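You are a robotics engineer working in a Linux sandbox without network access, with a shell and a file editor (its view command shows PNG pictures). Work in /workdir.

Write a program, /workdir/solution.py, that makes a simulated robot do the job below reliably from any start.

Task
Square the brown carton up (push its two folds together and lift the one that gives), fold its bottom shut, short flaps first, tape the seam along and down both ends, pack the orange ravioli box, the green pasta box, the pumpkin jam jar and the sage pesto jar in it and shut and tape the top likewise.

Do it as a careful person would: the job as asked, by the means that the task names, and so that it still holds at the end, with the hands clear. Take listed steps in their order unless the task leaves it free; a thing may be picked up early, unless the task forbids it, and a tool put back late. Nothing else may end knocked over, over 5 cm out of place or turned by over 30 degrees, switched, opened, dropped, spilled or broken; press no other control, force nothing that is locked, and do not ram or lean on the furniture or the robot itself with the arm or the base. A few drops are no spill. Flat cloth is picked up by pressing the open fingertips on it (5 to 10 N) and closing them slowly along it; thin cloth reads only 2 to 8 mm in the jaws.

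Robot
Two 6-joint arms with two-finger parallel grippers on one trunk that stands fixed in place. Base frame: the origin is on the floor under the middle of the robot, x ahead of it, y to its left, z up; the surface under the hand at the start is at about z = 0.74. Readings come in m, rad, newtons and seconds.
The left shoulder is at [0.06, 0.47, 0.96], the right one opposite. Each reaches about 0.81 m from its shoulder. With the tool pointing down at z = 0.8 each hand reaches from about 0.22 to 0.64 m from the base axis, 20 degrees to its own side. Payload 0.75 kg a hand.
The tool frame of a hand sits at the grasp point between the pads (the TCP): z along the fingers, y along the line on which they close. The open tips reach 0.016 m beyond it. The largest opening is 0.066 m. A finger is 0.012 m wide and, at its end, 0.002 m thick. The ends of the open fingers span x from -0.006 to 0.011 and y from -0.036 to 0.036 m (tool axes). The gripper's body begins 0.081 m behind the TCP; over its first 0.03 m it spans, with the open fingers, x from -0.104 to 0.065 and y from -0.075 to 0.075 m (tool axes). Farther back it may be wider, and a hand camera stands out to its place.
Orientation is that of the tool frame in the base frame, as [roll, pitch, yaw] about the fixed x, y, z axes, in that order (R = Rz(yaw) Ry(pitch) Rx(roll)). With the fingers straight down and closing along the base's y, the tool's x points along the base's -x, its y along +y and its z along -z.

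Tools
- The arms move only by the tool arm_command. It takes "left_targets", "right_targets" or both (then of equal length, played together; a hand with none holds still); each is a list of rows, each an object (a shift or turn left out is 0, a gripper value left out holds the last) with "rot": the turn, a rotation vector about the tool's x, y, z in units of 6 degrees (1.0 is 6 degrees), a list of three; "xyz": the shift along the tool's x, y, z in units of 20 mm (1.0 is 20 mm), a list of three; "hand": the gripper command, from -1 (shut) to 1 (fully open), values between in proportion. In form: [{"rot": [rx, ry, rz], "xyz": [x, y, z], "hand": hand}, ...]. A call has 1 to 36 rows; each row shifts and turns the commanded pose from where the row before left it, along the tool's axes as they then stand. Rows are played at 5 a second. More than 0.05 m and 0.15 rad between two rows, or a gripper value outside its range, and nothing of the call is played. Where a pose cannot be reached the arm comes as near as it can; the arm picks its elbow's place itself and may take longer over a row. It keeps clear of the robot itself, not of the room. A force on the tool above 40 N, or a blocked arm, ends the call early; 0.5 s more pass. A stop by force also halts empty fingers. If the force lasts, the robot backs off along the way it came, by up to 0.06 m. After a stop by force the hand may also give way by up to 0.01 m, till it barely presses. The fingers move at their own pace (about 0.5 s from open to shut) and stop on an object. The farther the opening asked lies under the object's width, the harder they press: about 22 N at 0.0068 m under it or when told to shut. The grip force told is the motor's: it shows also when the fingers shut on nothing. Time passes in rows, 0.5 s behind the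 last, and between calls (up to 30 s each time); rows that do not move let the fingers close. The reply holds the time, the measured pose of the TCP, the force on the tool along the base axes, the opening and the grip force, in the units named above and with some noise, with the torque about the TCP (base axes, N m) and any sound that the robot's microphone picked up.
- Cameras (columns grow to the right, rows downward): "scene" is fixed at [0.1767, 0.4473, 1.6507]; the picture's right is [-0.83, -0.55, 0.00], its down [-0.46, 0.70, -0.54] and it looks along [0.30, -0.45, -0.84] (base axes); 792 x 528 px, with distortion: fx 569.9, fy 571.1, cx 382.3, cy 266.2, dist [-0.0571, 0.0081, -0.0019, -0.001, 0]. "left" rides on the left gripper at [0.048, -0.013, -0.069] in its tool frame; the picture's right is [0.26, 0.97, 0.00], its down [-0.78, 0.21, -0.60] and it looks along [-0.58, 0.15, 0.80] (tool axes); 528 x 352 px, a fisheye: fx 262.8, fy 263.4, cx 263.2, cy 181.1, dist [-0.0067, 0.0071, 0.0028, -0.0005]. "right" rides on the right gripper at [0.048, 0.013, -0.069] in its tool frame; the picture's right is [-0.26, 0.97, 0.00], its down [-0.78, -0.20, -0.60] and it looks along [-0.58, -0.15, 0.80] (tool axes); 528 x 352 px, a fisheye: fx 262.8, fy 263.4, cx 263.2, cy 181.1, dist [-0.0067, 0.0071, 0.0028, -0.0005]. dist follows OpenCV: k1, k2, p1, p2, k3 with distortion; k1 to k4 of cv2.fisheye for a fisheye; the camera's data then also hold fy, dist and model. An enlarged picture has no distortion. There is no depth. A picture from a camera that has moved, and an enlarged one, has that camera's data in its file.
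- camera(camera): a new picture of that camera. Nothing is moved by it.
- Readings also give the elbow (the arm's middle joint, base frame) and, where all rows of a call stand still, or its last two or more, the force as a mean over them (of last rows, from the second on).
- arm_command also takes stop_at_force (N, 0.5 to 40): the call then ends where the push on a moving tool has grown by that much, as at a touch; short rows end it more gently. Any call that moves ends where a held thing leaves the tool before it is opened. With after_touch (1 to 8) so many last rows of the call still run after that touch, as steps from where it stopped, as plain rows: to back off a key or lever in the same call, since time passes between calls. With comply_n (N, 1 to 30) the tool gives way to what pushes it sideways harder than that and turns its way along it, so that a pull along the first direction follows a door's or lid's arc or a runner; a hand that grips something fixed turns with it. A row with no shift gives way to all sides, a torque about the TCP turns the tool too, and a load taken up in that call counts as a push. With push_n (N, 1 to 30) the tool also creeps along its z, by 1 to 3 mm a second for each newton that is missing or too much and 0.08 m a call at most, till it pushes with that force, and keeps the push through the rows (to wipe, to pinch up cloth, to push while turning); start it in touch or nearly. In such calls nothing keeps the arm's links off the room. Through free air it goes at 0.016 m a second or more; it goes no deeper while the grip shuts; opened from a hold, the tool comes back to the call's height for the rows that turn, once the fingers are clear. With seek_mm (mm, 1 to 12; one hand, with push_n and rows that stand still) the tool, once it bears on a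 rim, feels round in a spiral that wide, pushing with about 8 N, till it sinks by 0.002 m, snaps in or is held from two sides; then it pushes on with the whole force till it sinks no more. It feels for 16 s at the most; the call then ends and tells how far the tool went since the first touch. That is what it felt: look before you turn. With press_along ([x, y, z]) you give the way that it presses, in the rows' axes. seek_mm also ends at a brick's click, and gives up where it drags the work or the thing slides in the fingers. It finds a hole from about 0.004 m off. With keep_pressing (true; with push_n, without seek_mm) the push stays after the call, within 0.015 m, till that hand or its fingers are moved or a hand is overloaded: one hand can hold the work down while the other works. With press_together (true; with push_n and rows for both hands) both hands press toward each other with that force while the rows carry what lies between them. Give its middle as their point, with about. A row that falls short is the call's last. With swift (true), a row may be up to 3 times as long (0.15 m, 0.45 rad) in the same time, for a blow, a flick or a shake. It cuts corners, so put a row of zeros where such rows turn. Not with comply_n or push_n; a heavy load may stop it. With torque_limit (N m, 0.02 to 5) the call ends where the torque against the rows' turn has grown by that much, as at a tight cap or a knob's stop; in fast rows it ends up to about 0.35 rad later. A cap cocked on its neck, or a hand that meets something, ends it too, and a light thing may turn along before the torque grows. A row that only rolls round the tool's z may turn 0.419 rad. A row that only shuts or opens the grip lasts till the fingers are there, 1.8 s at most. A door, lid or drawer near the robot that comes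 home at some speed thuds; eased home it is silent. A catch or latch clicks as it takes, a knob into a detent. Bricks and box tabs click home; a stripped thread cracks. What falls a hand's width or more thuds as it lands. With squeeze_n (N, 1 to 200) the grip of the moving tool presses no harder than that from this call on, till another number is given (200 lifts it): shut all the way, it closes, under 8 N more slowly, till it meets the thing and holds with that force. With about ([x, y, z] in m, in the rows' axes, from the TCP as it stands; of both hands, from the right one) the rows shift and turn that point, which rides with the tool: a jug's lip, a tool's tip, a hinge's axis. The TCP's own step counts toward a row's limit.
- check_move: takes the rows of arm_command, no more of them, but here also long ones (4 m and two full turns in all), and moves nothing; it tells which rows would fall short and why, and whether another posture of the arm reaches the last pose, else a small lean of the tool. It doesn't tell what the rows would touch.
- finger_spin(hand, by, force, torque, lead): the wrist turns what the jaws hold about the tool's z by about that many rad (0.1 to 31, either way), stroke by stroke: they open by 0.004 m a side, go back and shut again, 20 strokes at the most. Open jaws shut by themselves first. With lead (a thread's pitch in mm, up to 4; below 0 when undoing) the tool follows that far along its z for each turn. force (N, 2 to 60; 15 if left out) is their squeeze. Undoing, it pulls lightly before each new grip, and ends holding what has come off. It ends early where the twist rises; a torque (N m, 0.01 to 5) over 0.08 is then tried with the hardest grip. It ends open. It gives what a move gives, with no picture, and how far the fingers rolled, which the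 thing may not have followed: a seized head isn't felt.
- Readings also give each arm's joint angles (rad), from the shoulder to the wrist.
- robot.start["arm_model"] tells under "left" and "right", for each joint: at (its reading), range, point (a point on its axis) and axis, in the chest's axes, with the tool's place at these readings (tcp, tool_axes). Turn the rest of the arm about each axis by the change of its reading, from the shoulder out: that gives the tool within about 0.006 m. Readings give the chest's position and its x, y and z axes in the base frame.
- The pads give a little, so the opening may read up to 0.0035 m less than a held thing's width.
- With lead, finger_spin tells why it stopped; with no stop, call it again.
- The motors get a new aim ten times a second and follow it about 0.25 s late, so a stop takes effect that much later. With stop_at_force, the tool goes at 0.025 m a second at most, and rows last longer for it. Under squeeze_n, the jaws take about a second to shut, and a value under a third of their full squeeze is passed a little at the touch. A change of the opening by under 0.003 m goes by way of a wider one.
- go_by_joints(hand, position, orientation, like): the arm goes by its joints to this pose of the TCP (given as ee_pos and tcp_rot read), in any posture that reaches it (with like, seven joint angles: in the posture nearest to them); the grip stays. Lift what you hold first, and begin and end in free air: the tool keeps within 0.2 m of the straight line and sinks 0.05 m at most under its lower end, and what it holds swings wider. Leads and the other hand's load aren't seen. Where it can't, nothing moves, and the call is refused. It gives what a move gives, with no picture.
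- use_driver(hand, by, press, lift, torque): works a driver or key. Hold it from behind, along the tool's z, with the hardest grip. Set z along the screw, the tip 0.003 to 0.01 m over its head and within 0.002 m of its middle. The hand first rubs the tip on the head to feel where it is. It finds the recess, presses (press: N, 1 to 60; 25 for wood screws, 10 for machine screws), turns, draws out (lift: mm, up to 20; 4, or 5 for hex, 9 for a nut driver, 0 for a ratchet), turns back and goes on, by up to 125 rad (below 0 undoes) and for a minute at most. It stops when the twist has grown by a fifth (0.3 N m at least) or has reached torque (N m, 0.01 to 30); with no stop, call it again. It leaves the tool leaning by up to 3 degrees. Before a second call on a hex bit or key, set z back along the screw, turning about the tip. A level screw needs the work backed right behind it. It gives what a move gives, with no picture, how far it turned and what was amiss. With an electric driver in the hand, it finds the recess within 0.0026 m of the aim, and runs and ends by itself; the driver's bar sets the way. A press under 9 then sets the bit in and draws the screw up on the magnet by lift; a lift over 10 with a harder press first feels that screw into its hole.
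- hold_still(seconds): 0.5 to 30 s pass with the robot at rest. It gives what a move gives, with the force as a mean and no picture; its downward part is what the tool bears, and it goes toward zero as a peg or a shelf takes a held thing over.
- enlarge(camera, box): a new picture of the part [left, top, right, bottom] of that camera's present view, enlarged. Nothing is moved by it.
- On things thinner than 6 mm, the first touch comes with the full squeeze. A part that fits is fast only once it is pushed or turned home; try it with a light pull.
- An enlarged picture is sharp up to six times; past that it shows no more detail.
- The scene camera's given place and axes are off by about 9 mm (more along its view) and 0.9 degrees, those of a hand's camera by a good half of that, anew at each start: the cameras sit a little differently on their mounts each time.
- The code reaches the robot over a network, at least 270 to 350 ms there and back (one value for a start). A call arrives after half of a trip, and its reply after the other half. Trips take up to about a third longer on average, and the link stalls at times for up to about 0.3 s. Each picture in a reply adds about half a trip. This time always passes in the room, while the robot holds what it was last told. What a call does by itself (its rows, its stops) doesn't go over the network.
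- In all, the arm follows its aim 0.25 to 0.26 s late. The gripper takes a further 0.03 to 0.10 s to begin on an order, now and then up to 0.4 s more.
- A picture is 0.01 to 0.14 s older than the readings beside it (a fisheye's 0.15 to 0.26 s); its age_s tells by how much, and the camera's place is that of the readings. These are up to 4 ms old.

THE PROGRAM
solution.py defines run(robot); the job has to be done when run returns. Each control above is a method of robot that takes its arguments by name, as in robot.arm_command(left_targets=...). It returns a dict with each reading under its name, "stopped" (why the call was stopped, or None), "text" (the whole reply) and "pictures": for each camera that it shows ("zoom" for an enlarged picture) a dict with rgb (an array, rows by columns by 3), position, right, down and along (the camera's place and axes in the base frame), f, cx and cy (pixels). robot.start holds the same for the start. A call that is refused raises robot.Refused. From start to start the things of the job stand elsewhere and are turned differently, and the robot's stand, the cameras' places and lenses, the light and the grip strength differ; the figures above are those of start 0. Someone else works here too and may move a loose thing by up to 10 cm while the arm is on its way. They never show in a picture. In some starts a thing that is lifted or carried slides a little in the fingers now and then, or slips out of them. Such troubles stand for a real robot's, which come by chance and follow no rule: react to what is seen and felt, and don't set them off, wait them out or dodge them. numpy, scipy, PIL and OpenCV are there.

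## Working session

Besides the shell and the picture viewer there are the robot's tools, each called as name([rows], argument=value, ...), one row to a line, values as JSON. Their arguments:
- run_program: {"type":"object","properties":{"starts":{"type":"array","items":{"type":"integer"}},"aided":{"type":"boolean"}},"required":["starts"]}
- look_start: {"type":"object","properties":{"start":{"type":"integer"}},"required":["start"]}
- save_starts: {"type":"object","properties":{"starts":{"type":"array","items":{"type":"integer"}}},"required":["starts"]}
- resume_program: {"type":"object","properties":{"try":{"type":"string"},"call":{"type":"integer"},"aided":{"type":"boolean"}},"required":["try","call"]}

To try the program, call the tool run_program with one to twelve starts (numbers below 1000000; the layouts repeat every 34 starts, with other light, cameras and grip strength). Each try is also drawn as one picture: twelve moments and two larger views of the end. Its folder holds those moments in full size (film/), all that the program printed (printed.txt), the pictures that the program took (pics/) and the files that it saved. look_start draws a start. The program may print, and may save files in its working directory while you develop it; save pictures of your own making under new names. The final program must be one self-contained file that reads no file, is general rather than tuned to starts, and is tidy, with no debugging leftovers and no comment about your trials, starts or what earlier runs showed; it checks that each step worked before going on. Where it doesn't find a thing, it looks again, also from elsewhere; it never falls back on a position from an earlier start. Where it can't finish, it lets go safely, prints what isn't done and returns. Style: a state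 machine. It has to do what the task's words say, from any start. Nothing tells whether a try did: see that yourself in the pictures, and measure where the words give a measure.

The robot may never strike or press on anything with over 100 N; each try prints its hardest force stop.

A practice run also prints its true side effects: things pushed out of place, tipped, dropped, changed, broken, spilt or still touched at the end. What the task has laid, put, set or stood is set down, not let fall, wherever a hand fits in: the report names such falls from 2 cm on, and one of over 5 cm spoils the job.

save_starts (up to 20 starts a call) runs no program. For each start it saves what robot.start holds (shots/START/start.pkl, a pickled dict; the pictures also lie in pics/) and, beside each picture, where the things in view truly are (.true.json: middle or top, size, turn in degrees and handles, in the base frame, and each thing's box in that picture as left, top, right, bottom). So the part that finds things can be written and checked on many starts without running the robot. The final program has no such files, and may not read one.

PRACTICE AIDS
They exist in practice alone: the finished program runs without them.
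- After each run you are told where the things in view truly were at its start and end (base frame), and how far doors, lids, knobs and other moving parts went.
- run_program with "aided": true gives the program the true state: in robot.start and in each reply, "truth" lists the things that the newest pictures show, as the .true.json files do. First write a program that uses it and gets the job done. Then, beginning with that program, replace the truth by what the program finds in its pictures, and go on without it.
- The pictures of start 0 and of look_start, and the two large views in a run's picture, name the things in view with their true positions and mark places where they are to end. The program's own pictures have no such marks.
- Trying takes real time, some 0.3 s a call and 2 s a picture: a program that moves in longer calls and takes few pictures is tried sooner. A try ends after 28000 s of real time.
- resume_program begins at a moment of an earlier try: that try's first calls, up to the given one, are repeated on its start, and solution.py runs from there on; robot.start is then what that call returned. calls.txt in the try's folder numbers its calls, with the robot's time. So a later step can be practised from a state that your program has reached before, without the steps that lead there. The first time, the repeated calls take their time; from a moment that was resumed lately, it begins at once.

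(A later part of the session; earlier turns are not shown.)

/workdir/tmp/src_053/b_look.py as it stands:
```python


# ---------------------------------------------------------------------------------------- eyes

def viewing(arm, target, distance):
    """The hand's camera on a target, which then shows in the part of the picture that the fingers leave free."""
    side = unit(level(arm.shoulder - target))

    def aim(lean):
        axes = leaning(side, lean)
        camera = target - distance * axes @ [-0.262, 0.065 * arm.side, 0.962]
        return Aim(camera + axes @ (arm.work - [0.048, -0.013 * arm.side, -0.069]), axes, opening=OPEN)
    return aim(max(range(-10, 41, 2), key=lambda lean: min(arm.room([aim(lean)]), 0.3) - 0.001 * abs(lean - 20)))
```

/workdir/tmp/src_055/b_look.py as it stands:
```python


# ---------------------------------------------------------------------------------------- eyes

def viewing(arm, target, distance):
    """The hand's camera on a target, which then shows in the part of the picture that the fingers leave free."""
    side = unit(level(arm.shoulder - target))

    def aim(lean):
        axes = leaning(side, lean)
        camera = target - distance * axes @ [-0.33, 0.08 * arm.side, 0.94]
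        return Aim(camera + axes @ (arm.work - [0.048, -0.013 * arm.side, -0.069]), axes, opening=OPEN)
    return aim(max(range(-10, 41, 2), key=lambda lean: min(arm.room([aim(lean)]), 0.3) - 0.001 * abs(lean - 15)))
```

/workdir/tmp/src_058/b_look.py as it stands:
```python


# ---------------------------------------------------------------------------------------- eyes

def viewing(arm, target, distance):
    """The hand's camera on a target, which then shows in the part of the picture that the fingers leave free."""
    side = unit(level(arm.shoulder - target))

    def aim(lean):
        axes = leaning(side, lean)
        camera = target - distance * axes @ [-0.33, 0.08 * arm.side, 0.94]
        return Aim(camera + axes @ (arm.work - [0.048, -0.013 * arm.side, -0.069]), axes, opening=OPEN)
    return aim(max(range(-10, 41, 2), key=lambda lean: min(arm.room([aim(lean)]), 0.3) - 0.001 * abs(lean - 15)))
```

```bash
cd /workdir; ls; wc -l src/*.py dev/*.py; cat src/a_base.py
```

```text
__pycache__
dev
mk
o
pics
runs
shots
solution.py
src
start0
tmp
   492 src/a_base.py
   310 src/b_eyes.py
    96 src/b_look.py
   177 src/c_moves.py
   692 src/d_job.py
    89 dev/aid.py
    15 dev/e1.py
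     7 dev/e10.py
    34 dev/e11.py
     8 dev/e12.py
    15 dev/e13.py
    24 dev/e14.py
     4 dev/e15.py
    19 dev/e16.py
    13 dev/e17.py
     9 dev/e18.py
     8 dev/e19.py
    15 dev/e2.py
    10 dev/e20.py
    17 dev/e21.py
    15 dev/e3.py
    11 dev/e4.py
    15 dev/e5.py
    10 dev/e6.py
    20 dev/e7.py
    40 dev/e8.py
    22 dev/e9.py
     5 dev/ed.py
    27 dev/erect.py
    52 dev/fake.py
    24 dev/fake_eyes.py
    53 dev/flap.py
    23 dev/gun.py
    10 dev/gunlog.py
    25 dev/gunpose.py
    15 dev/index.py
    23 dev/lay.py
     6 dev/lib.py
   196 dev/lib0.py
    11 dev/log.py
    11 dev/mont.py
    14 dev/ortho.py
    15 dev/pics.py
    15 dev/rake.py
    31 dev/reachflip.py
    21 dev/reachflip2.py
    13 dev/reachgun.py
    13 dev/reachtape.py
    17 dev/relay.py
    11 dev/spot.py
    49 dev/truth_eyes.py
    22 dev/x1.py
    14 dev/x2.py
    44 dev/x3.py
  2947 total
"""Erect a flat carton, tape its bottom, pack four goods into it and tape its top.

The file has four parts: geometry, the arms, the eyes, and the job's state machine.
Lengths are in metres and forces in newtons; joint angles are in radians, all others in degrees.
"""
import cv2
import numpy as np
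from scipy.linalg import block_diag
from scipy.optimize import least_squares
from scipy.spatial.transform import Rotation

# ------------------------------------------------------------------------------------ geometry

X, Y, Z = np.eye(3)
NONE = np.zeros(3)
TABLE = 0.74
BOARD = 0.008                               # the gift board's thickness

LENGTH, WIDTH, HEIGHT, FLAP, CARD = 0.22, 0.15, 0.101, 0.075, 0.0035
LYING = TABLE + WIDTH / 2 + CARD            # height of the carton's middle: on a long wall,
ON_FLAPS = TABLE + FLAP + HEIGHT / 2        # on its open top flaps,
UPRIGHT = TABLE + CARD + HEIGHT / 2         # on its shut bottom


class Trouble(Exception):
    """A step did not work."""


def sin(degrees):
    return np.sin(np.radians(degrees))


def cos(degrees):
    return np.cos(np.radians(degrees))


def norm(vector):
    return np.linalg.norm(vector, axis=-1)


def unit(vector):
    return np.asarray(vector, float) / norm(vector)


def level(vector):
    return np.array([vector[0], vector[1], 0.0])


def at_height(point, z):
    return np.array([point[0], point[1], z])


def heading(vector):
    return np.degrees(np.arctan2(vector[1], vector[0]))


def wrap(angle, period=360):
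    return (angle + period / 2) % period - period / 2


def mix(a, b, s):
    return a + (b - a) * s


def ramp(s, begin, end):
    """0 up to begin, 1 from end on, linear between."""
    return float(np.clip((s - begin) / (end - begin), 0, 1))


def rotation(vector):
    return cv2.Rodrigues(np.asarray(vector, float))[0]


def turn(axis, degrees):
    return rotation(unit(axis) * np.radians(degrees))


def turn_between(a, b):
    """Rotation vector, in the axes a, that takes them to the axes b."""
    return Rotation.from_matrix(a.T @ b).as_rotvec()


def tool_axes(along, camera_side):
    along = unit(along)
    x = unit(camera_side - along * (along @ camera_side))
    return np.column_stack([x, np.cross(along, x), along])


def leaning(side, degrees):
    """Tool axes with the wrist leant from upright toward side, the camera under it."""
    return tool_axes(-Z * cos(degrees) - side * sin(degrees), side * cos(degrees) - Z * sin(degrees))


class Place:
    """Middle and heading of a thing: u is its level axis at that heading, v the one to its left."""

    def __init__(self, middle, yaw):
        self.middle = np.array(middle, float)
        self.yaw = float(yaw)
        self.axes = turn(Z, yaw)
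        self.u, self.v = self.axes[:, 0], self.axes[:, 1]

    @property
    def values(self):
        return np.array([*self.middle[:2], self.yaw])

    def point(self, u=0.0, v=0.0, up=0.0):
        return self.middle + self.axes @ [u, v, up]

    def local(self, point):
        return (point - self.middle) @ self.axes

    def toward(self, other, s):
        return Place(mix(self.middle, other.middle, s), mix(self.yaw, other.yaw, s))

    def near(self, other, distance, degrees):
        return norm(level(self.middle - other.middle)) < distance and abs(self.yaw - other.yaw) < degrees


class Carton(Place):
    """The carton: v runs along its seam. A flap's angle is 0 when it stands up and 90 when it is shut.

    Its stance is the height of its middle: LYING, ON_FLAPS or UPRIGHT. Its corner is 2 when it is flat and 90 when it
    is square. The flaps are the upper ones, in the order near, far, left, right.
    """

    def __init__(self, place, stance, corner=90.0, flaps=(0, 0, 0, 0)):
        super().__init__(at_height(place.middle, stance), place.yaw)
        self.stance, self.corner, self.flaps = stance, corner, np.array(flaps, float)

    @property
    def values(self):
        return np.array([*self.middle[:2], self.yaw, self.corner, *self.flaps])

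    def at(self, place):
        return Carton(place, self.stance, self.corner, self.flaps)

    def long_wall(self, side):
        """The middle of the far (1) or the near (-1) wall."""
        return Place(self.point(side * WIDTH / 2 * sin(self.corner), -side * WIDTH / 2 * cos(self.corner)), self.yaw)

    def toward(self, other, s):
        return Carton(super().toward(other, s), self.stance, mix(self.corner, other.corner, s), self.flaps)


class Good(Place):
    """A thing to be packed, of a size along its own axes."""

    def __init__(self, name, middle, yaw):
        super().__init__(middle, yaw)
        self.name, self.round = name, "jar" in name
        self.size = np.array([0.05, 0.05, 0.048] if self.round else [0.11, 0.052, 0.04])


# ---------------------------------------------------------------------------------------- arms

TIP = np.array([0, 0, 0.016])               # the fingertips, in the tool's axes
OPEN = 0.066
WRIST = 0.1997                              # from the wrist to the TCP
FOREARM = 0.3
LONGEST = 0.58                              # from the shoulder to the wrist, short of a straight arm
LEAST_BEND = 0.16
UPPER_ARM = np.array([0.06, 0, 0.3])
LOW = np.array([-3.054, -1.815, 0.035, -3.054, -1.8326, -3.054])
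HIGH = np.array([3.054, 1.2217, 3.107, 3.054, 2.199, 3.054])
STIFFNESS = np.array([170, 265, 227, 75, 37, 15.0])                 # N m for each radian of lag
FRICTION = np.array([0.003, 0.015, 0.008, 0.003, 0.005, 0.005])     # lag of a moving joint
FLANGE = turn(Y, -90) @ np.diag([-1.0, 1, -1])
FAST, EASY, SLOW = 0.04, 0.018, 0.007       # paces: the way made in one row


class Aim:
    """Where a hand's working point is to be, how the tool is turned, the force to put out, and the opening."""

    def __init__(self, point, axes, force=NONE, opening=None):
        self.point, self.axes, self.force = np.array(point, float), axes, np.array(force, float)
        self.opening = opening

    def moved(self, shift, force=NONE):
        return Aim(self.point + shift, self.axes, force, self.opening)

    def opened(self, opening):
        return Aim(self.point, self.axes, self.force, opening)

    def toward(self, other, s):
        axes = self.axes @ rotation(turn_between(self.axes, other.axes) * s)
        return Aim(mix(self.point, other.point, s), axes, mix(self.force, other.force, s), other.opening)


class Arm:
    """One arm: its kinematics, its readings, and what it was last told."""

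    def __init__(self, name):
        self.name = name
        self.side = 1 if name == "left" else -1
        self.shoulder = np.array([0.06, 0.47 * self.side, 0.96])
        self.work = TIP                     # the point that aims refer to, in the tool's axes
        self.sag = np.zeros(6)              # lag of the joints that is not friction
        self.drag = np.zeros(6)             # the way each joint last moved, -1 to 1

    def read(self, reply):
        self.tcp = np.array(reply[self.name + "_ee_pos"])
        self.axes = Rotation.from_euler("xyz", reply[self.name + "_tcp_rot"]).as_matrix()
        self.joints = np.delete(reply[self.name + "_joint angles"], 2)
        self.force = np.array(reply[self.name + "_force"])
        self.opening = reply[self.name + "_grip_width"]

    @property
    def point(self):
        return self.tcp + self.axes @ self.work

    def restart(self):
        """Take the measured pose as the commanded one, as the robot does after a stop."""
        self.sent = (self.tcp, self.axes)
        self.planned = self.joints
        self.aim = Aim(self.point, self.axes)

    def work_at(self, point):
        self.aim = self.aim.moved(self.aim.axes @ (point - self.work), self.aim.force)
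        self.work = point

    def chain(self, q):
        """TCP, tool axes, elbow, wrist and the six joint axes at the joint angles q."""
        base = rotation(-self.side * q[0] * Z)
        elbow = self.shoulder + base @ rotation(q[1] * Y) @ UPPER_ARM
        fore = base @ rotation((q[1] + q[2] - np.pi / 2) * Y)
        wrist = elbow + FOREARM * fore[:, 0]
        rolled = fore @ rotation(-self.side * q[3] * X)
        axes = rolled @ rotation(q[4] * Y) @ rotation(-self.side * q[5] * X) @ FLANGE
        hinges = [-self.side * Z, base[:, 1], base[:, 1], -self.side * fore[:, 0], rolled[:, 1],
                  -self.side * axes[:, 2]]
        return wrist + WRIST * axes[:, 2], axes, elbow, wrist, hinges

    def aim_at(self, q):
        tcp, axes = self.chain(q)[:2]
        return Aim(tcp + axes @ self.work, axes)

    def to_wrist(self, aim):
        return aim.point - aim.axes @ (self.work + WRIST * Z) - self.shoulder

    def stretch(self, aim):
        """Distance of the wrist from the shoulder."""
        return norm(self.to_wrist(aim))

    def forearm(self, aim):
        """The first three joints' angles for an aim, and the forearm's axes."""
        wrist = self.to_wrist(aim)
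        upper = norm(UPPER_ARM)
        span = min(norm(wrist), upper + FOREARM - 0.006)
        azimuth = np.arctan2(wrist[1], wrist[0])
        rise = np.arctan2(wrist[2], norm(wrist[:2]))
        up = rise + np.arccos((upper ** 2 + span ** 2 - FOREARM ** 2) / (2 * upper * span))
        shoulder = np.pi / 2 - up - np.arctan2(UPPER_ARM[0], UPPER_ARM[2])
        pitch = np.arctan2(upper * np.sin(up) - span * np.sin(rise), span * np.cos(rise) - upper * np.cos(up))
        return ([-self.side * azimuth, shoulder, pitch - shoulder + np.pi / 2],
                rotation(azimuth * Z) @ rotation(pitch * Y))

    def eased(self, aim):
        """The aim with the hand leant just so far that neither the elbow nor the wrist is straight."""
        for _ in range(40):
            wrist, fore = self.to_wrist(aim), self.forearm(aim)[1]
            hand = aim.axes[:, 2] @ fore
            if norm(wrist) > LONGEST:
                hinge = np.cross(aim.point - self.shoulder, wrist)
            elif norm(hand[1:]) < LEAST_BEND:
                hinge = np.copysign(1, hand[1]) * fore[:, 2]
            else:
                break
            aim = Aim(aim.point, turn(hinge, 1) @ aim.axes, aim.force, aim.opening)
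        return aim

    def postures(self, aim):
        """The joint angles for an aim, with the wrist bent either way."""
        aim = self.eased(aim)
        joints, fore = self.forearm(aim)
        hand = fore.T @ aim.axes @ FLANGE.T
        twist, roll = np.arctan2(hand[1, 0], -hand[2, 0]), np.arctan2(hand[0, 1], hand[0, 2])
        bend = np.arccos(np.clip(hand[0, 0], -1, 1))
        return [np.array([*joints, -self.side * wrap(twist + flip, 2 * np.pi), sign * bend,
                          -self.side * wrap(roll + flip, 2 * np.pi)]) for flip, sign in ((0, 1), (np.pi, -1))]

    def solve(self, aim, near):
        both = [near + wrap(q - near, 2 * np.pi) for q in self.postures(aim)]
        return min(both, key=lambda q: np.abs(q - near).sum())

    def track(self, aims, q):
        """Joint angles along a row of aims, beginning near q."""
        path = []
        for aim in aims:
            q = self.solve(aim, q)
            path.append(q)

    def room(self, aims, q=None):
        """How far a row of aims keeps the arm from its joints' ends, from straight joints and from its own base."""
        path = self.track(aims, self.postures(aims[0])[0] if q is None else q)
        wrists = np.array([self.to_wrist(aim) for aim in aims])
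        return min((path - LOW).min(), (HIGH - path).min(), np.abs(path[:, 4]).min() - 0.2,
                   3 * (norm(wrists[:, :2]).min() - 0.12), 4 * (0.62 - norm(wrists).max()))

    def entry(self, aims):
        """The posture at the first aim from which the others can be followed, the usual one if it will do."""
        usual, flipped = self.postures(aims[0])
        return flipped if min(self.room(aims, flipped), 0.05) > self.room(aims, usual) + 0.1 else usual

    def jacobian(self, q):
        """How the working point shifts and the tool turns with each joint."""
        tcp, axes, elbow, wrist, hinges = self.chain(q)
        levers = tcp + axes @ self.work - np.array([self.shoulder, self.shoulder, elbow, wrist, wrist, wrist])
        return np.hstack([np.cross(hinges, levers), hinges]).T

    def row(self, q, aim):
        """The next row toward the joint angles q, led by the arm's lag and by the force of the aim."""
        self.drag = np.clip(self.drag + (q - self.planned) / 0.004, -1, 1)
        self.planned, self.aim = q, aim
        led = q + self.sag + FRICTION * self.drag + aim.force @ self.jacobian(q)[:3] / STIFFNESS
        tcp, axes = self.chain(np.clip(led, LOW + 0.01, HIGH - 0.01))[:2]
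        shift, spin = self.sent[1].T @ (tcp - self.sent[0]), turn_between(self.sent[1], axes)
        share = 1 / max(1, norm(shift) / 0.049, norm(spin) / 0.148)
        self.sent = (self.sent[0] + self.sent[1] @ shift * share, self.sent[1] @ rotation(spin * share))
        row = {"xyz": (shift * share / 0.02).tolist(), "rot": (np.degrees(spin * share) / 6).tolist()}
        if aim.opening is not None:
            row["hand"] = float(np.clip(2 * aim.opening / OPEN - 1, -1, 1))
        return row

    def adopt_wrist(self):
        """Near a straight wrist the robot may bend it the other way than planned."""
        if abs(self.joints[3] - self.planned[3]) > np.pi / 2:
            self.planned = self.solve(self.aim, self.joints)
            self.sag[3:] = 0

    def learn(self, gain):
        """Lead the joints further by what the arm fell short of its plan, but not along the force it puts out."""
        goal, weights = self.aim_at(self.planned), np.array([1, 1, 1, 0.2, 0.2, 0.2])
        push = self.aim.force / max(norm(self.aim.force), 1)
        short = goal.point - self.point
        miss = weights * np.concatenate([short - push * (push @ short), self.axes @ turn_between(self.axes, goal.axes)])
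        slope = weights[:, None] * self.jacobian(self.planned)
        step = np.linalg.solve(slope.T @ slope + 0.02 ** 2 * np.eye(6), slope.T @ miss)
        self.sag = np.clip(self.sag + gain * step, -0.1, 0.1)


class Rig:
    """Both arms, moved along paths. Where a pair is taken it is (left, right), None for a hand at rest."""

    def __init__(self, robot):
        self.robot = robot
        self.arms = self.left, self.right = Arm("left"), Arm("right")
        self.sounds = ""
        for arm in self.arms:
            arm.read(robot.start)
            arm.restart()

    def call(self, control, **arguments):
        reply = getattr(self.robot, control)(**arguments)
        if "left_ee_pos" in reply:
            for arm in self.arms:
                arm.read(reply)
        self.sounds += "".join(line for line in reply["text"].splitlines() if line.startswith("heard"))
        return reply

    def wait(self, seconds):
        parts = int(np.ceil(seconds / 30))
        for _ in range(parts):
            self.call("hold_still", seconds=max(0.5, seconds / parts))

    @staticmethod
    def smoothed(paths):
        """The paths with rows added where a joint would turn too fast."""
        joints = {arm: np.array([arm.planned] + [q for q, _ in path]) for arm, path in paths.items()}
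        largest = np.max([np.abs(np.diff(q, axis=0)).max(axis=1) for q in joints.values()], axis=0)
        parts = np.maximum(1, np.ceil(largest / 0.17)).astype(int)
        return {arm: [(mix(q[k], q[k + 1], (part + 1) / count), paths[arm][k][1])
                      for k, count in enumerate(parts) for part in range(count)] for arm, q in joints.items()}

    def play(self, paths, learn=0.0, **options):
        """Play rows of (joint angles, aim) for the arms in paths; False if the robot stopped early."""
        paths = self.smoothed(paths)
        for first in range(0, max(map(len, paths.values())), 36):
            targets = {arm.name + "_targets": [arm.row(*step) for step in path[first:first + 36]]
                       for arm, path in paths.items()}
            reply = self.call("arm_command", **targets, **options)
            if reply["stopped"] or "out of reach" in reply["text"]:
                for arm in paths:
                    arm.restart()
                return False
        for arm in paths:
            arm.adopt_wrist()
            arm.learn(learn)
        return True

    @staticmethod
    def timing(path, pace):
        """The values of s at which to take rows from path(s), a pair of aims for s from 0 to 1."""
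        marks = np.linspace(0, 1, 25)
        pairs = [path(s) for s in marks]
        costs = [max(max(norm(b.point - a.point) + norm(b.force - a.force) * 0.0012,
                         norm(turn_between(a.axes, b.axes)) * max(0.2, pace / 0.13))
                     for a, b in zip(*two) if a) for two in zip(pairs, pairs[1:])]
        spent = np.concatenate([[0], np.cumsum(costs) + 1e-9 * marks[1:]])
        return np.interp(np.linspace(0, spent[-1], max(2, int(np.ceil(spent[-1] / pace))) + 1)[1:], spent, marks)

    def follow(self, path, pace=EASY, **options):
        """Move along path(s), a pair of aims for s from 0 to 1."""
        pairs = [path(s) for s in self.timing(path, pace)]
        return self.play({arm: list(zip(arm.track(aims, arm.planned), aims))
                          for arm, aims in zip(self.arms, zip(*pairs)) if aims[0]}, **options)

    def insist(self, path, parts, pace=EASY, learn=0.7, **options):
        """Follow a path in parts, leading the arms further after each by what a load held them back."""
        return all(self.follow(lambda s: path((part + s) / parts), pace, learn=learn, **options)
                   for part in range(parts))

    def go(self, *pairs, pace=EASY, **options):
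        """Move in straight lines through pairs of aims."""
        stops = [[arm.aim if aim else None for arm, aim in zip(self.arms, pairs[0])], *pairs]

        def path(s):
            leg = min(int(s * len(pairs)), len(pairs) - 1)
            return [a and a.toward(b, s * len(pairs) - leg) for a, b in zip(stops[leg], stops[leg + 1])]
        return self.follow(path, pace, **options)

    def travel(self, *pairs, **options):
        """Move through free air. A stop may be a false reading, a second one is not."""
        if not (self.go(*pairs, **options) or self.go(pairs[-1], **{**options, "pace": SLOW})):
            raise Trouble("something is in a hand's way")

    def reach(self, *pairs, within=0.003, **options):
        """Move through free air, and make up for what is missing at the end."""
        self.travel(*pairs, learn=1.0, **options)
        for _ in range(2):
            if any(aim and norm(arm.point - aim.point) > within for arm, aim in zip(self.arms, pairs[-1])):
                self.travel(pairs[-1], learn=0.7)

    def bear(self, pair, force, depth=0.024):
        """Lower the hands from a pair of aims till each reads an upward force; False if one finds nothing."""
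        pair = [aim and aim.moved(NONE, aim.force + Z * (5.5 - force)) for aim in pair]
        for _ in np.arange(0, depth, 0.003):
            if not self.go(pair, pace=SLOW):
                return True
            pair = [aim.moved(-0.003 * Z, aim.force) if aim and arm.force[2] < force else None
                    for arm, aim in zip(self.arms, pair)]
            if not any(pair):
                return True
        return False

    def swing(self, postures, openings=(None, None)):
        """Move through free air by the joints, to a pair of postures."""
        for arm, q in zip(self.arms, postures):
            if q is not None and q[4] * arm.planned[4] < 0:
                self.flip_wrist(arm, q)
        moves = [(arm, arm.planned, q, opening) for arm, q, opening in zip(self.arms, postures, openings)
                 if q is not None]
        marks = self.timing(lambda s: [arm.aim_at(mix(begin, end, s)) for arm, begin, end, _ in moves], FAST)
        return self.play({arm: [(q, arm.aim_at(q).opened(opening)) for q in mix(begin, end, marks[:, None])]
                          for arm, begin, end, opening in moves}, learn=1.0)

    def flip_wrist(self, arm, q):
        """Bend the wrist the other way, on the way to a posture or, failing that, farther off to the arm's own side."""
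        aside = Aim([0.33, 0.3 * arm.side, 1.08], arm.aim.axes)
        for attempt in range(3):
            goal = q if attempt < 2 else min(arm.postures(aside), key=lambda other: -other[4] * q[4])
            tcp, axes = arm.chain(goal)[:2]
            try:
                self.call("go_by_joints", hand=arm.name, position=tcp.tolist(), like=np.insert(goal, 2, 0).tolist(),
                          orientation=Rotation.from_matrix(axes).as_euler("xyz").tolist())
            except self.robot.Refused:
                self.go(self.only(arm, aside), pace=FAST, learn=1.0)
                continue
            arm.restart()
            arm.sent = (tcp, axes)
            return
        raise Trouble("a wrist cannot be turned round")

    def only(self, arm, aim):
        return [aim if other is arm else None for other in self.arms]

    def enter(self, *pairs):
        """Swing to the first of some pairs of aims, in postures from which the others can be followed."""
        postures = [arm.entry(aims) if aims[0] else None for arm, aims in zip(self.arms, zip(*pairs))]
        if not any(self.swing(postures, [aim and aim.opening for aim in pairs[0]]) for _ in range(2)):
            raise Trouble("something is in an arm's way")

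    def grip(self, arm, opening, rows=4, **options):
        return self.play({arm: [(arm.planned, arm.aim.opened(opening))] * rows}, **options)

    def rise(self, z, arms=None):
        """Lift the hands straight up till their working points are no lower than z."""
        pair = [arm.aim.moved(Z * (z - arm.aim.point[2])) if arm in (arms or self.arms) and arm.aim.point[2] < z - 0.005
                else None for arm in self.arms]
        if any(pair):
            self.travel(pair, pace=FAST, learn=1.0)
```

```bash
cd /workdir; cat src/b_look.py src/b_eyes.py
```

```text
# -------------------------------------------------------------------------------------- shapes

STATIONS = (np.arange(10) + 0.5) / 10       # where a line is sampled
GUN_ROLLER, GUN_ROLL = np.array([0.1415, -0.0505, 0]), np.array([0.036, 0.009, 0])      # in the gun's axes
ROLLER, ROLL, TAPE = 0.012, 0.054, 0.048    # the radii of these two, and the tape's width


class Shape:
    """Four-cornered faces, which hide what is behind them, and the lines along which edges show."""

    def __init__(self, faces, lines=None):
        self.faces = np.array(faces, float)
        self.lines = sides(self.faces) if lines is None else np.array(lines, float)
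        self.middle = self.faces.mean(axis=(0, 1))

    def __add__(self, other):
        return Shape(np.vstack([self.faces, other.faces]), np.vstack([self.lines, other.lines]))

    def placed(self, axes, origin):
        return Shape(self.faces @ axes.T + origin, self.lines @ axes.T + origin)


def sides(polygons):
    return np.stack([polygons, np.roll(polygons, -1, axis=1)], axis=2).reshape(-1, 2, 3)


def points_on(lines, stations=STATIONS):
    return mix(lines[:, :1], lines[:, 1:], stations[:, None]).reshape(-1, 3)


def face(middle, one, other):
    return [middle - one - other, middle + one - other, middle + one + other, middle - one + other]


def block(middle, size):
    x, y, z = np.diag(size) / 2
    return Shape([face(middle + out, one, other) for out, one, other in ((z, x, y), (x, y, z), (-x, y, z), (y, x, z), (-y, x, z))])


def drum(middle, radius, height, eye=None):
    """An upright cylinder. Its lines are its upper rim or, for an eye, all of its outline."""
    spokes = np.array([[cos(angle), sin(angle), 0] for angle in range(0, 360, 20)]) * radius
    rise, faces = Z * height / 2, []
    for spoke, after in zip(spokes, np.roll(spokes, -1, axis=0)):
        faces.append(face(middle + (spoke + after) / 2, (after - spoke) / 2, rise))
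    faces += [face(middle + rise, (spoke + after) / 2, (after - spoke) / 2) for spoke, after in zip(spokes[:9], spokes[1:])]
    lines = sides(np.array([middle + rise + spokes] + [middle - rise + spokes] * (eye is not None)))
    if eye is not None:
        grazing = np.degrees(np.arccos(radius / norm(level(eye - middle))))
        feet = [middle + turn(Z, angle) @ unit(level(eye - middle)) * radius for angle in (grazing, -grazing)]
        lines = np.vstack([lines, [[foot - rise, foot + rise] for foot in feet]])
    return Shape(faces, lines)


def on_table(shape):
    """A rigid shape as a function of its x, y and yaw."""
    return lambda values: shape.placed(turn(Z, values[2]), [*values[:2], TABLE])


def good_shape(good):
    middle = Z * (good.middle[2] - TABLE)
    return on_table(drum(middle + 0.019 * Z, 0.025, 0.01) if good.round else block(middle, good.size))


def carton_shape(stance):
    """The carton's walls and flaps as a function of its x, y, yaw, corner and four flap angles."""
    def shape(values):
        x, y, yaw, corner, *flaps = values
        across, along, faces = np.array([sin(corner), -cos(corner), 0]) * WIDTH / 2, Y * LENGTH / 2, []
        for middle, half, angle, lower in zip((-across, across, along, -along), (along, along, across, across), flaps,
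                                              (0, 0, CARD, CARD)):
            inward = unit(np.array([half[1], -half[0], 0]) * (half[0] * middle[1] - half[1] * middle[0]))
            middle, rise = middle - inward * CARD / 2, Z * (HEIGHT / 2 - lower)
            faces.append(face(middle, half + 0.0012 * unit(half), rise))
            for end, bent in ((1, angle), (-1, 90 * (stance == UPRIGHT))):
                flap = (FLAP + 0.001) / 2 * (end * Z * cos(bent) + inward * sin(bent))
                faces.append(face(middle + end * rise + flap, half - 0.0023 * unit(half), flap))
        if stance == LYING:
            return Shape(faces).placed(turn(Z, yaw) @ turn(Y, -90), [x, y, TABLE + CARD + WIDTH / 2 * sin(corner)])
        return Shape(faces).placed(turn(Z, yaw), [x, y, stance])
    return shape


def tape_shape(eye):
    """The tape on the gun, from its roll to its roller, about the roller in the gun's axes."""
    roll, way = GUN_ROLL - GUN_ROLLER, unit(GUN_ROLLER - GUN_ROLL)
    out = turn(Z, np.degrees(np.arccos((ROLL - ROLLER) / norm(roll)))) @ way
    first, last = roll + ROLL * out, ROLLER * out
    web = Shape([face((first + last) / 2, (last - first) / 2, Z * TAPE / 2)])
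    return drum(NONE, ROLLER, TAPE, eye) + drum(roll, ROLL, TAPE, eye) + Shape(web.faces, web.lines[::2])


BOARD_SHAPE = on_table(Shape([face(BOARD * Z, 0.1 * X, 0.15 * Y)]))
GUN_SHAPE = on_table(block(np.array([-0.089, -0.0167, 0.029]), [0.128, 0.02, 0.04]) + drum(GUN_ROLL + 0.052 * Z, 0.038, 0.002))


# ---------------------------------------------------------------------------------------- eyes

CLEAR = 1.03                                # fingertips this high pass over everything on the table
CAMERA_DOUBT = np.array([0.04, 0.028, 0.042, 0.0055, 0.0055, 0.006])    # of a camera's turn and shift, in the tool's axes
POSTURE_DOUBT = np.array([0.006, 0.006, 0.006, 0.0015, 0.0015, 0.002])  # what of these changes from look to look
ELSEWHERE = [NONE, NONE, 0.1 * Y, -0.1 * Y, 0.1 * X, -0.06 * X]         # where to look for a thing, from where it is expected


def lens(arm):
    """The place of a hand's camera, in the tool's axes."""
    return np.array([0.048, -0.013 * arm.side, -0.069])


def viewing(arm, target, distance):
    """The hand's camera on a target, which then shows in the part of the picture that the fingers leave free."""
    side = unit(level(arm.shoulder - target))

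    def aim(lean):
        axes = leaning(side, lean)
        camera = target - distance * axes @ [-0.33, 0.08 * arm.side, 0.94]
        return Aim(camera + axes @ (arm.work - lens(arm)), axes, opening=OPEN)
    return aim(max(range(-10, 41, 2), key=lambda lean: min(arm.room([aim(lean)]), 0.3) - 0.001 * abs(lean - 15)))


def over(layer, threshold, width=0.05):
    """1 where a layer is well over a threshold, -1 where it is well under it."""
    return np.clip((layer - threshold) / width, -1, 1)


def solved(misses, first):
    """The values, near the first ones, at which some misses in pixels vanish."""
    return least_squares(lambda values: np.append(misses(values), values - first), first, x_scale=0.01).x


class View:
    """A hand camera's picture. The camera's pose is read from the motors; its error is a turn and a shift."""

    def __init__(self, arm, picture):
        self.arm = arm
        self.focal, self.centre = np.array([picture["f"], picture["fy"]]), np.array([picture["cx"], picture["cy"]])
        self.bending = [*picture["dist"][::-1], 1]
        self.position = np.array(picture["position"])
        self.axes = np.column_stack([picture[name] for name in ("right", "down", "along")])
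        self.error = np.zeros(6)
        logs = np.log(cv2.GaussianBlur(picture["rgb"].astype(np.float32), (0, 0), 0.9) + 6)
        self.light = logs.mean(axis=2)
        self.warm, self.green = logs[..., 0] - logs[..., 2], logs[..., 1] - (logs[..., 0] + logs[..., 2]) / 2
        dark = (self.light < np.percentile(self.light, 85) - 0.75) & (self.warm < 0.4) & (self.green < 0.12)
        self.robot = cv2.morphologyEx(dark.astype(np.uint8), cv2.MORPH_OPEN, np.ones((3, 3)))
        self.free = cv2.dilate(cv2.erode(self.robot, np.ones((3, 3))), np.ones((9, 9))) == 0
        slopes = sum((cv2.Sobel(layer, -1, 1, 0) + 1j * cv2.Sobel(layer, -1, 0, 1)) ** 2 / 64
                     for layer in (self.light, 1.5 * self.warm, 2 * self.green))
        self.edges = self.free * slopes / (np.abs(slopes) + 0.03 ** 2)      # their direction, doubled, as complex numbers
        self.tint = np.zeros_like(self.light)                               # 1 on the colour that is looked for, -1 off it

    def project(self, points, change=0.0):
        error = self.error + change
        local = (points - self.position - error[3:]) @ (rotation(error[:3]) @ self.axes)
        radius = norm(local[..., :2]) + 1e-9
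        angle = np.arctan2(radius, local[..., 2])
        return self.centre + self.focal * local[..., :2] * (angle * np.polyval(self.bending, angle ** 2) / radius)[..., None]

    @staticmethod
    def sample(layer, pixels):
        x, y = np.moveaxis(np.rint(pixels).astype(int), -1, 0)
        inside = (x >= 0) & (x < layer.shape[1]) & (y >= 0) & (y < layer.shape[0])
        return layer[y * inside, x * inside] * inside

    def cover(self, shape, shrink=1, margin=0):
        """The pixels that a shape covers."""
        mask = np.zeros(np.array(self.free.shape) // shrink, np.uint8)
        for rim in self.project(points_on(sides(shape.faces), np.arange(4) / 4)).reshape(-1, 16, 2):
            cv2.fillPoly(mask, [np.rint(((rim + 0.5) / shrink - 0.5) * 8).astype(np.int32)], 1, shift=3)
        return cv2.dilate(mask, np.ones((2 * margin + 1,) * 2)) > 0

    def trace(self, shape):
        """Which points on a shape's lines are in sight; their pixels, their normals and the length each stands for."""
        points, faces, camera = points_on(shape.lines), shape.faces, self.position + self.error[3:]
        spans = faces[:, [1, 3]] - faces[:, :1]
        frames = np.linalg.inv(np.concatenate([spans, np.cross(spans[:, :1], spans[:, 1:])], axis=1))
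        eye, rays = (camera - faces[:, :1]) @ frames, (points - camera) @ frames
        share = -eye[..., 2] / (rays[..., 2] + 1e-12)
        across = np.maximum(*[np.abs(eye[..., k] + share * rays[..., k] - 0.5) for k in (0, 1)])
        seen = ~((share > 0) & (share < 0.996) & (across < 0.52)).any(axis=0)
        pixels = self.project(points[seen])
        steps = (self.project(points_on(shape.lines, STATIONS + 0.1 / len(STATIONS))[seen]) - pixels) * 10
        lengths = norm(steps) + 1e-9
        spots, along = pixels @ [1, 1j], steps @ [1, 1j] / lengths
        apart, crossing = (spots[:, None] - spots) * along.conj(), (along[:, None] * along.conj()).imag
        doubles = (np.abs(apart.imag) < 2.5) & (np.abs(apart.real) <= lengths / 2) & (np.abs(crossing) < 0.3)
        return seen, pixels, steps[:, ::-1] * [1, -1] / lengths[:, None], lengths / doubles.sum(axis=1)

    def profile(self, pixels, normals, offsets):
        """How well the picture's edges lie across the normals at offsets from the pixels, from -1 to 1."""
        found = self.sample(self.edges, pixels[:, None] + offsets[:, None] * normals[:, None])
        return (found * (normals @ [1, -1j])[:, None] ** 2).real

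    def support(self, shape):
        """The length of a shape's lines that lies on edges, and the length that is free to be seen."""
        _, pixels, normals, lengths = self.trace(shape)
        return lengths @ self.profile(pixels, normals, np.arange(-1, 2)).max(axis=1), lengths @ self.sample(self.free, pixels)

    def coarse(self, reach):
        """Edges and tint at a third of the size, with a margin."""
        layers = cv2.GaussianBlur(np.dstack([self.edges.real, self.edges.imag, 0.4 * self.tint]).astype(np.float32), (0, 0), 2)
        small = cv2.resize(layers, np.array(self.tint.shape[::-1]) // 3, interpolation=cv2.INTER_AREA)
        return np.pad(small, ((reach, reach), (reach, reach), (0, 0)))

    def best_shift(self, shape, layers, reach):
        """How well a shape fits at best when it is shifted in the picture, and that shift."""
        _, pixels, normals, lengths = self.trace(shape)
        cover = self.cover(shape, 3)
        marks = np.zeros(cover.shape, complex)
        x, y = np.rint((pixels + 0.5) / 3 - 0.5).astype(int).T
        inside = (x >= 0) & (x < cover.shape[1]) & (y >= 0) & (y < cover.shape[0])
        np.add.at(marks, (y[inside], x[inside]), (lengths * (normals @ [1, 1j]) ** 2)[inside])
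        left, top, width, height = cv2.boundingRect(cover.astype(np.uint8))
        if not width:
            return 0.0, np.zeros(2)
        pattern = np.dstack([marks.real, marks.imag, cover])[top:top + height, left:left + width].astype(np.float32)
        window = layers[top:top + height + 2 * reach, left:left + width + 2 * reach]
        _, best, _, where = cv2.minMaxLoc(cv2.matchTemplate(window, pattern, cv2.TM_CCORR))
        return best, 3.0 * (np.array(where) - reach)

    def table_warmth(self, shape):
        """The colour of the table around a shape."""
        grid = self.project(np.array([[x, y, TABLE] for x in np.arange(0.3, 0.66, 0.01) for y in np.arange(-0.6, 0.3, 0.01)]))
        bare = self.free & ~self.cover(shape, margin=7) & (self.warm > 0.2) & (self.warm < 0.8)
        return np.median(self.sample(self.warm + 0.1 * self.light, grid)[self.sample(bare, grid)])

    def colour(self, name, table):
        """1 where the picture has the colour of a thing, -1 where it has not, 0 where that cannot be told."""
        warm, green, more = self.warm, self.green, self.warm + 0.1 * self.light - table
        vivid = (warm > 0.95) | (green > 0.18)
        if name == "carton":
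            tint = over(more, 0.055, 0.04) * (more < 0.75)
        elif name == "board":
            tint = over(-more, 0.44) * ~vivid
        elif name == "gun":
            tint = over(-green, 0.25)
        elif name == "tape":
            tint = over(more, 0.55, 0.15)
        elif "orange" in name:
            tint = np.minimum(over(more, 0.5, 0.1), over(green, 0.05))
        elif "green" in name:
            tint = np.minimum(over(green, 0.2), over(-warm, -0.5))
        else:
            tint = np.minimum(over(green, 0.18), over(warm, 0.55)) * (self.light < np.log(225))
        return tint * self.free

    def finger_shift(self):
        """How far the camera sits from its given place on the hand, as told by the open fingertips."""
        arm = self.arm
        tips = arm.tcp + np.array([[0.007, side * 0.0335, 0.016] for side in (1, -1)]) @ arm.axes.T
        roots = tips + np.array([[0.012, side * 0.008, -0.03] for side in (1, -1)]) @ arm.axes.T
        dark, found = np.argwhere(self.robot)[:, ::-1], []
        for tip, root in zip(self.project(tips, -self.error), self.project(roots, -self.error)):
            near = np.vstack([dark[norm(dark - tip) < 45], root])
            found.append(near[np.argsort(near @ (tip - root))[-4:]].mean(axis=0))
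        return solved(lambda shift: self.project(tips, np.append(NONE, arm.axes @ shift) - self.error) - found, NONE)


class Sight:
    """Views taken together, with the errors that their cameras are expected to have, and the covariance of those."""

    def __init__(self, views, errors, doubt):
        self.views, self.expected, self.doubt = views, errors, doubt
        self.errors = errors

    @property
    def errors(self):
        return np.ravel([view.error for view in self.views])

    @errors.setter
    def errors(self, errors):
        for view, error in zip(self.views, np.reshape(errors, (-1, 6))):
            view.error = error

    def search(self, shape, options, reach):
        """The best of some values for shape(values), with the first two changed so that it falls on its image."""
        self.errors = self.expected
        layers = [view.coarse(reach) for view in self.views]
        fits = [[view.best_shift(option, coarse, reach) for view, coarse in zip(self.views, layers)] for option in map(shape, options)]
        values, fit = max(zip(options, fits), key=lambda pair: sum(score for score, _ in pair[1]))
        pixels = [view.project(shape(values).middle) + shift for view, (_, shift) in zip(self.views, fit)]

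        def misses(two):
            return [view.project(shape([*two, *values[2:]]).middle) - pixel for view, pixel in zip(self.views, pixels)]
        values = np.array([*solved(misses, values[:2]), *values[2:]])
        middle = shape(values).middle
        for view, pixel in zip(self.views, pixels):
            view.error = view.error + np.append(solved(lambda spin: view.project(middle, np.append(spin, NONE)) - pixel, NONE), NONE)
        return values

    def align(self, shape, guess, spread, blurs):
        """Draw the lines of shape(values), and the cameras with them, onto the edges in the pictures."""
        values, count = np.array(guess, float), len(guess)
        prior = block_diag(np.diag(1 / np.square(spread)), np.linalg.inv(self.doubt))
        for blur in blurs:
            now = shape(values)
            points = points_on(now.lines)
            moved = np.array([points_on(shape(values + step).lines) for step in np.diag(spread) * 1e-3])
            normal, pull = prior.copy(), prior @ np.concatenate([guess - values, self.expected - self.errors])
            for k, view in enumerate(self.views):
                seen, pixels, normals, lengths = view.trace(now)
                offsets = np.arange(-2.5, 2.51, 0.25) * blur
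                votes = np.maximum(view.profile(pixels, normals, offsets), 0) ** 3 * np.exp(-0.5 * (offsets / blur) ** 2)
                total = votes.sum(axis=1) + 1e-9
                miss, weight = 1.4 * votes @ offsets / total, total / (total + 1) * lengths / (30 * blur)
                slopes = np.zeros((len(prior), len(pixels), 2))
                slopes[:count] = (view.project(moved[:, seen]) - pixels) / (1e-3 * np.array(spread))[:, None, None]
                slopes[count + 6 * k:][:6] = [(view.project(points[seen], step) - pixels) / 1e-5 for step in 1e-5 * np.eye(6)]
                slopes = (slopes * normals).sum(axis=-1)
                normal += slopes * weight @ slopes.T
                pull += slopes * weight @ miss
            step = np.linalg.solve(normal, pull)
            values, self.errors = values + step[:count], self.errors + step[count:]
        self.left_doubt = np.linalg.inv(normal)[count:, count:]
        return values

    def merit(self, shape):
        """How well a shape's lines and its cover agree with the pictures."""
        return sum(np.dot(view.support(shape), [1, -0.3]) + 0.06 * np.maximum(view.tint[view.cover(shape)], -0.4).sum()
                   for view in self.views)

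    def shows(self, shape, edges=0.45, colour=0.3):
        """Whether enough of a shape's lines lie on edges, and enough of its cover has its colour, in every view."""
        for view in self.views:
            found, length = view.support(shape)
            tint = view.tint[view.cover(shape) & view.free]
            if length < 50 or found < edges * length or tint.sum() < colour * tint.size:
                return False
        return True

    def locate(self, shape, guess, yaws, reach):
        """The x, y and yaw of a rigid shape, tried at yaws from a guess and within a reach in the pictures; or None."""
        values = self.search(shape, [np.add(guess, [0, 0, yaw]) for yaw in yaws], reach)
        values = self.search(shape, [values + [0, 0, yaw] for yaw in ((-6, 0, 6) if len(yaws) > 1 else (0,))], 8)
        values = self.align(shape, values, [0.02, 0.02, 10], [4, 3, 3, 2, 2, 1.5, 1.5, 1, 1])
        return values if self.shows(shape(values)) else None

    def locate_carton(self, guess, yaws, corners):
        """The carton that fits best, tried at yaws and corners from a guess; or None."""
        shape, standing = carton_shape(guess.stance), guess.stance != LYING
        loose = [flap for flap in (2, 3, 0, 1) if standing and (flap < 2 or guess.flaps[:2].max() < 45)]
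        spread = [0.05, 0.05, 15, 10, *[8 if flap in loose else 1 for flap in range(4)]]
        first = self.search(shape, [guess.values + yaw * np.eye(8)[2] for yaw in yaws], 30)
        fits = []
        for corner in corners:
            values = self.search(shape, [np.array([*first[:2], first[2] + yaw, corner, *first[4:]]) for yaw in (-12, -6, 0, 6, 12)], 20)
            values = self.align(shape, values, spread, [4, 4, 3, 3, 2, 2, 1.5])
            fits.append((self.merit(shape(values)), values, self.errors))
        _, values, self.errors = max(fits, key=lambda fit: fit[0])
        for blurs in ([3, 2, 2, 1.5], [2, 1.5, 1.5, 1.2, 1, 1, 1]):
            for flap in loose:
                options = [np.where(np.arange(8) == 4 + flap, angle, values) for angle in range(-100, 101, 5)]
                values = max(options, key=lambda option: self.merit(shape(option)) - 0.4 * abs(option[4 + flap] - guess.flaps[flap]))
            values = self.align(shape, values, spread, blurs)
        return Carton(Place([*values[:2], 0], values[2]), guess.stance, max(2, values[3]), values[4:]) if self.shows(shape(values)) else None


class Eyes:
    """Finds things with the hand cameras, and learns as it goes by how much these are off their readings."""

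    def __init__(self, rig):
        self.rig = rig
        self.errors, self.doubt = np.tile([0, 0, 0, 0.002, 0, 0.003], 2), np.diag(np.tile(CAMERA_DOUBT, 2) ** 2)
        self.tables = {}                                # the table's colour in each camera
        self.shifts = {"left": [], "right": []}         # where each camera was found to sit on its hand

    def view(self, arm):
        return View(arm, self.rig.call("camera", camera=arm.name)["pictures"][arm.name])

    @staticmethod
    def link(arms):
        """What takes both cameras' errors, in their tools' axes, to those of some arms in the base's axes."""
        return np.vstack([np.kron([[arm.side > 0, arm.side < 0]], block_diag(arm.axes, arm.axes)) for arm in arms])

    def look(self, arms, target, distance):
        """Point the cameras of some arms at a target."""
        rig = self.rig
        rig.rise(CLEAR, arms)
        rig.enter([viewing(arm, target, distance) if arm in arms else None for arm in rig.arms])
        link = self.link(arms)
        return Sight([self.view(arm) for arm in arms], link @ self.errors,
                     link @ self.doubt @ link.T + np.diag(np.tile(POSTURE_DOUBT, len(arms)) ** 2))

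    def close_look(self, arm):
        """A look from where a hand is. What it finds is placed as that hand has to be told, but for the height."""
        spin = (self.link([arm]) @ self.errors)[:3]
        shift = arm.axes @ np.median(self.shifts[arm.name], axis=0) + np.cross(spin, arm.axes @ lens(arm))
        return Sight([self.view(arm)], np.append(spin, shift), np.diag(np.square([0.015, 0.015, 0.001, 0.0003, 0.0003, 0.007])))

    def tinted(self, sight, name, *others):
        """Have a sight look for the colour of a thing, but not where other shapes are."""
        for view in sight.views:
            view.tint = view.colour(name, self.tables[view.arm.name])
            for shape in others:
                view.tint = np.where(view.cover(shape, margin=3), np.minimum(view.tint, 0), view.tint)
        return sight

    def learn(self, sight):
        """Take in what a sight has shown of its cameras' errors."""
        gain = self.doubt @ self.link([view.arm for view in sight.views]).T @ np.linalg.inv(sight.doubt)
        self.errors = self.errors + gain @ (sight.errors - sight.expected)
        self.doubt = self.doubt + gain @ (sight.left_doubt - sight.doubt) @ gain.T + 0.1 * np.diag(np.tile(POSTURE_DOUBT, 2) ** 2)
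        for view in sight.views:
            self.shifts[view.arm.name].append(view.finger_shift())
```

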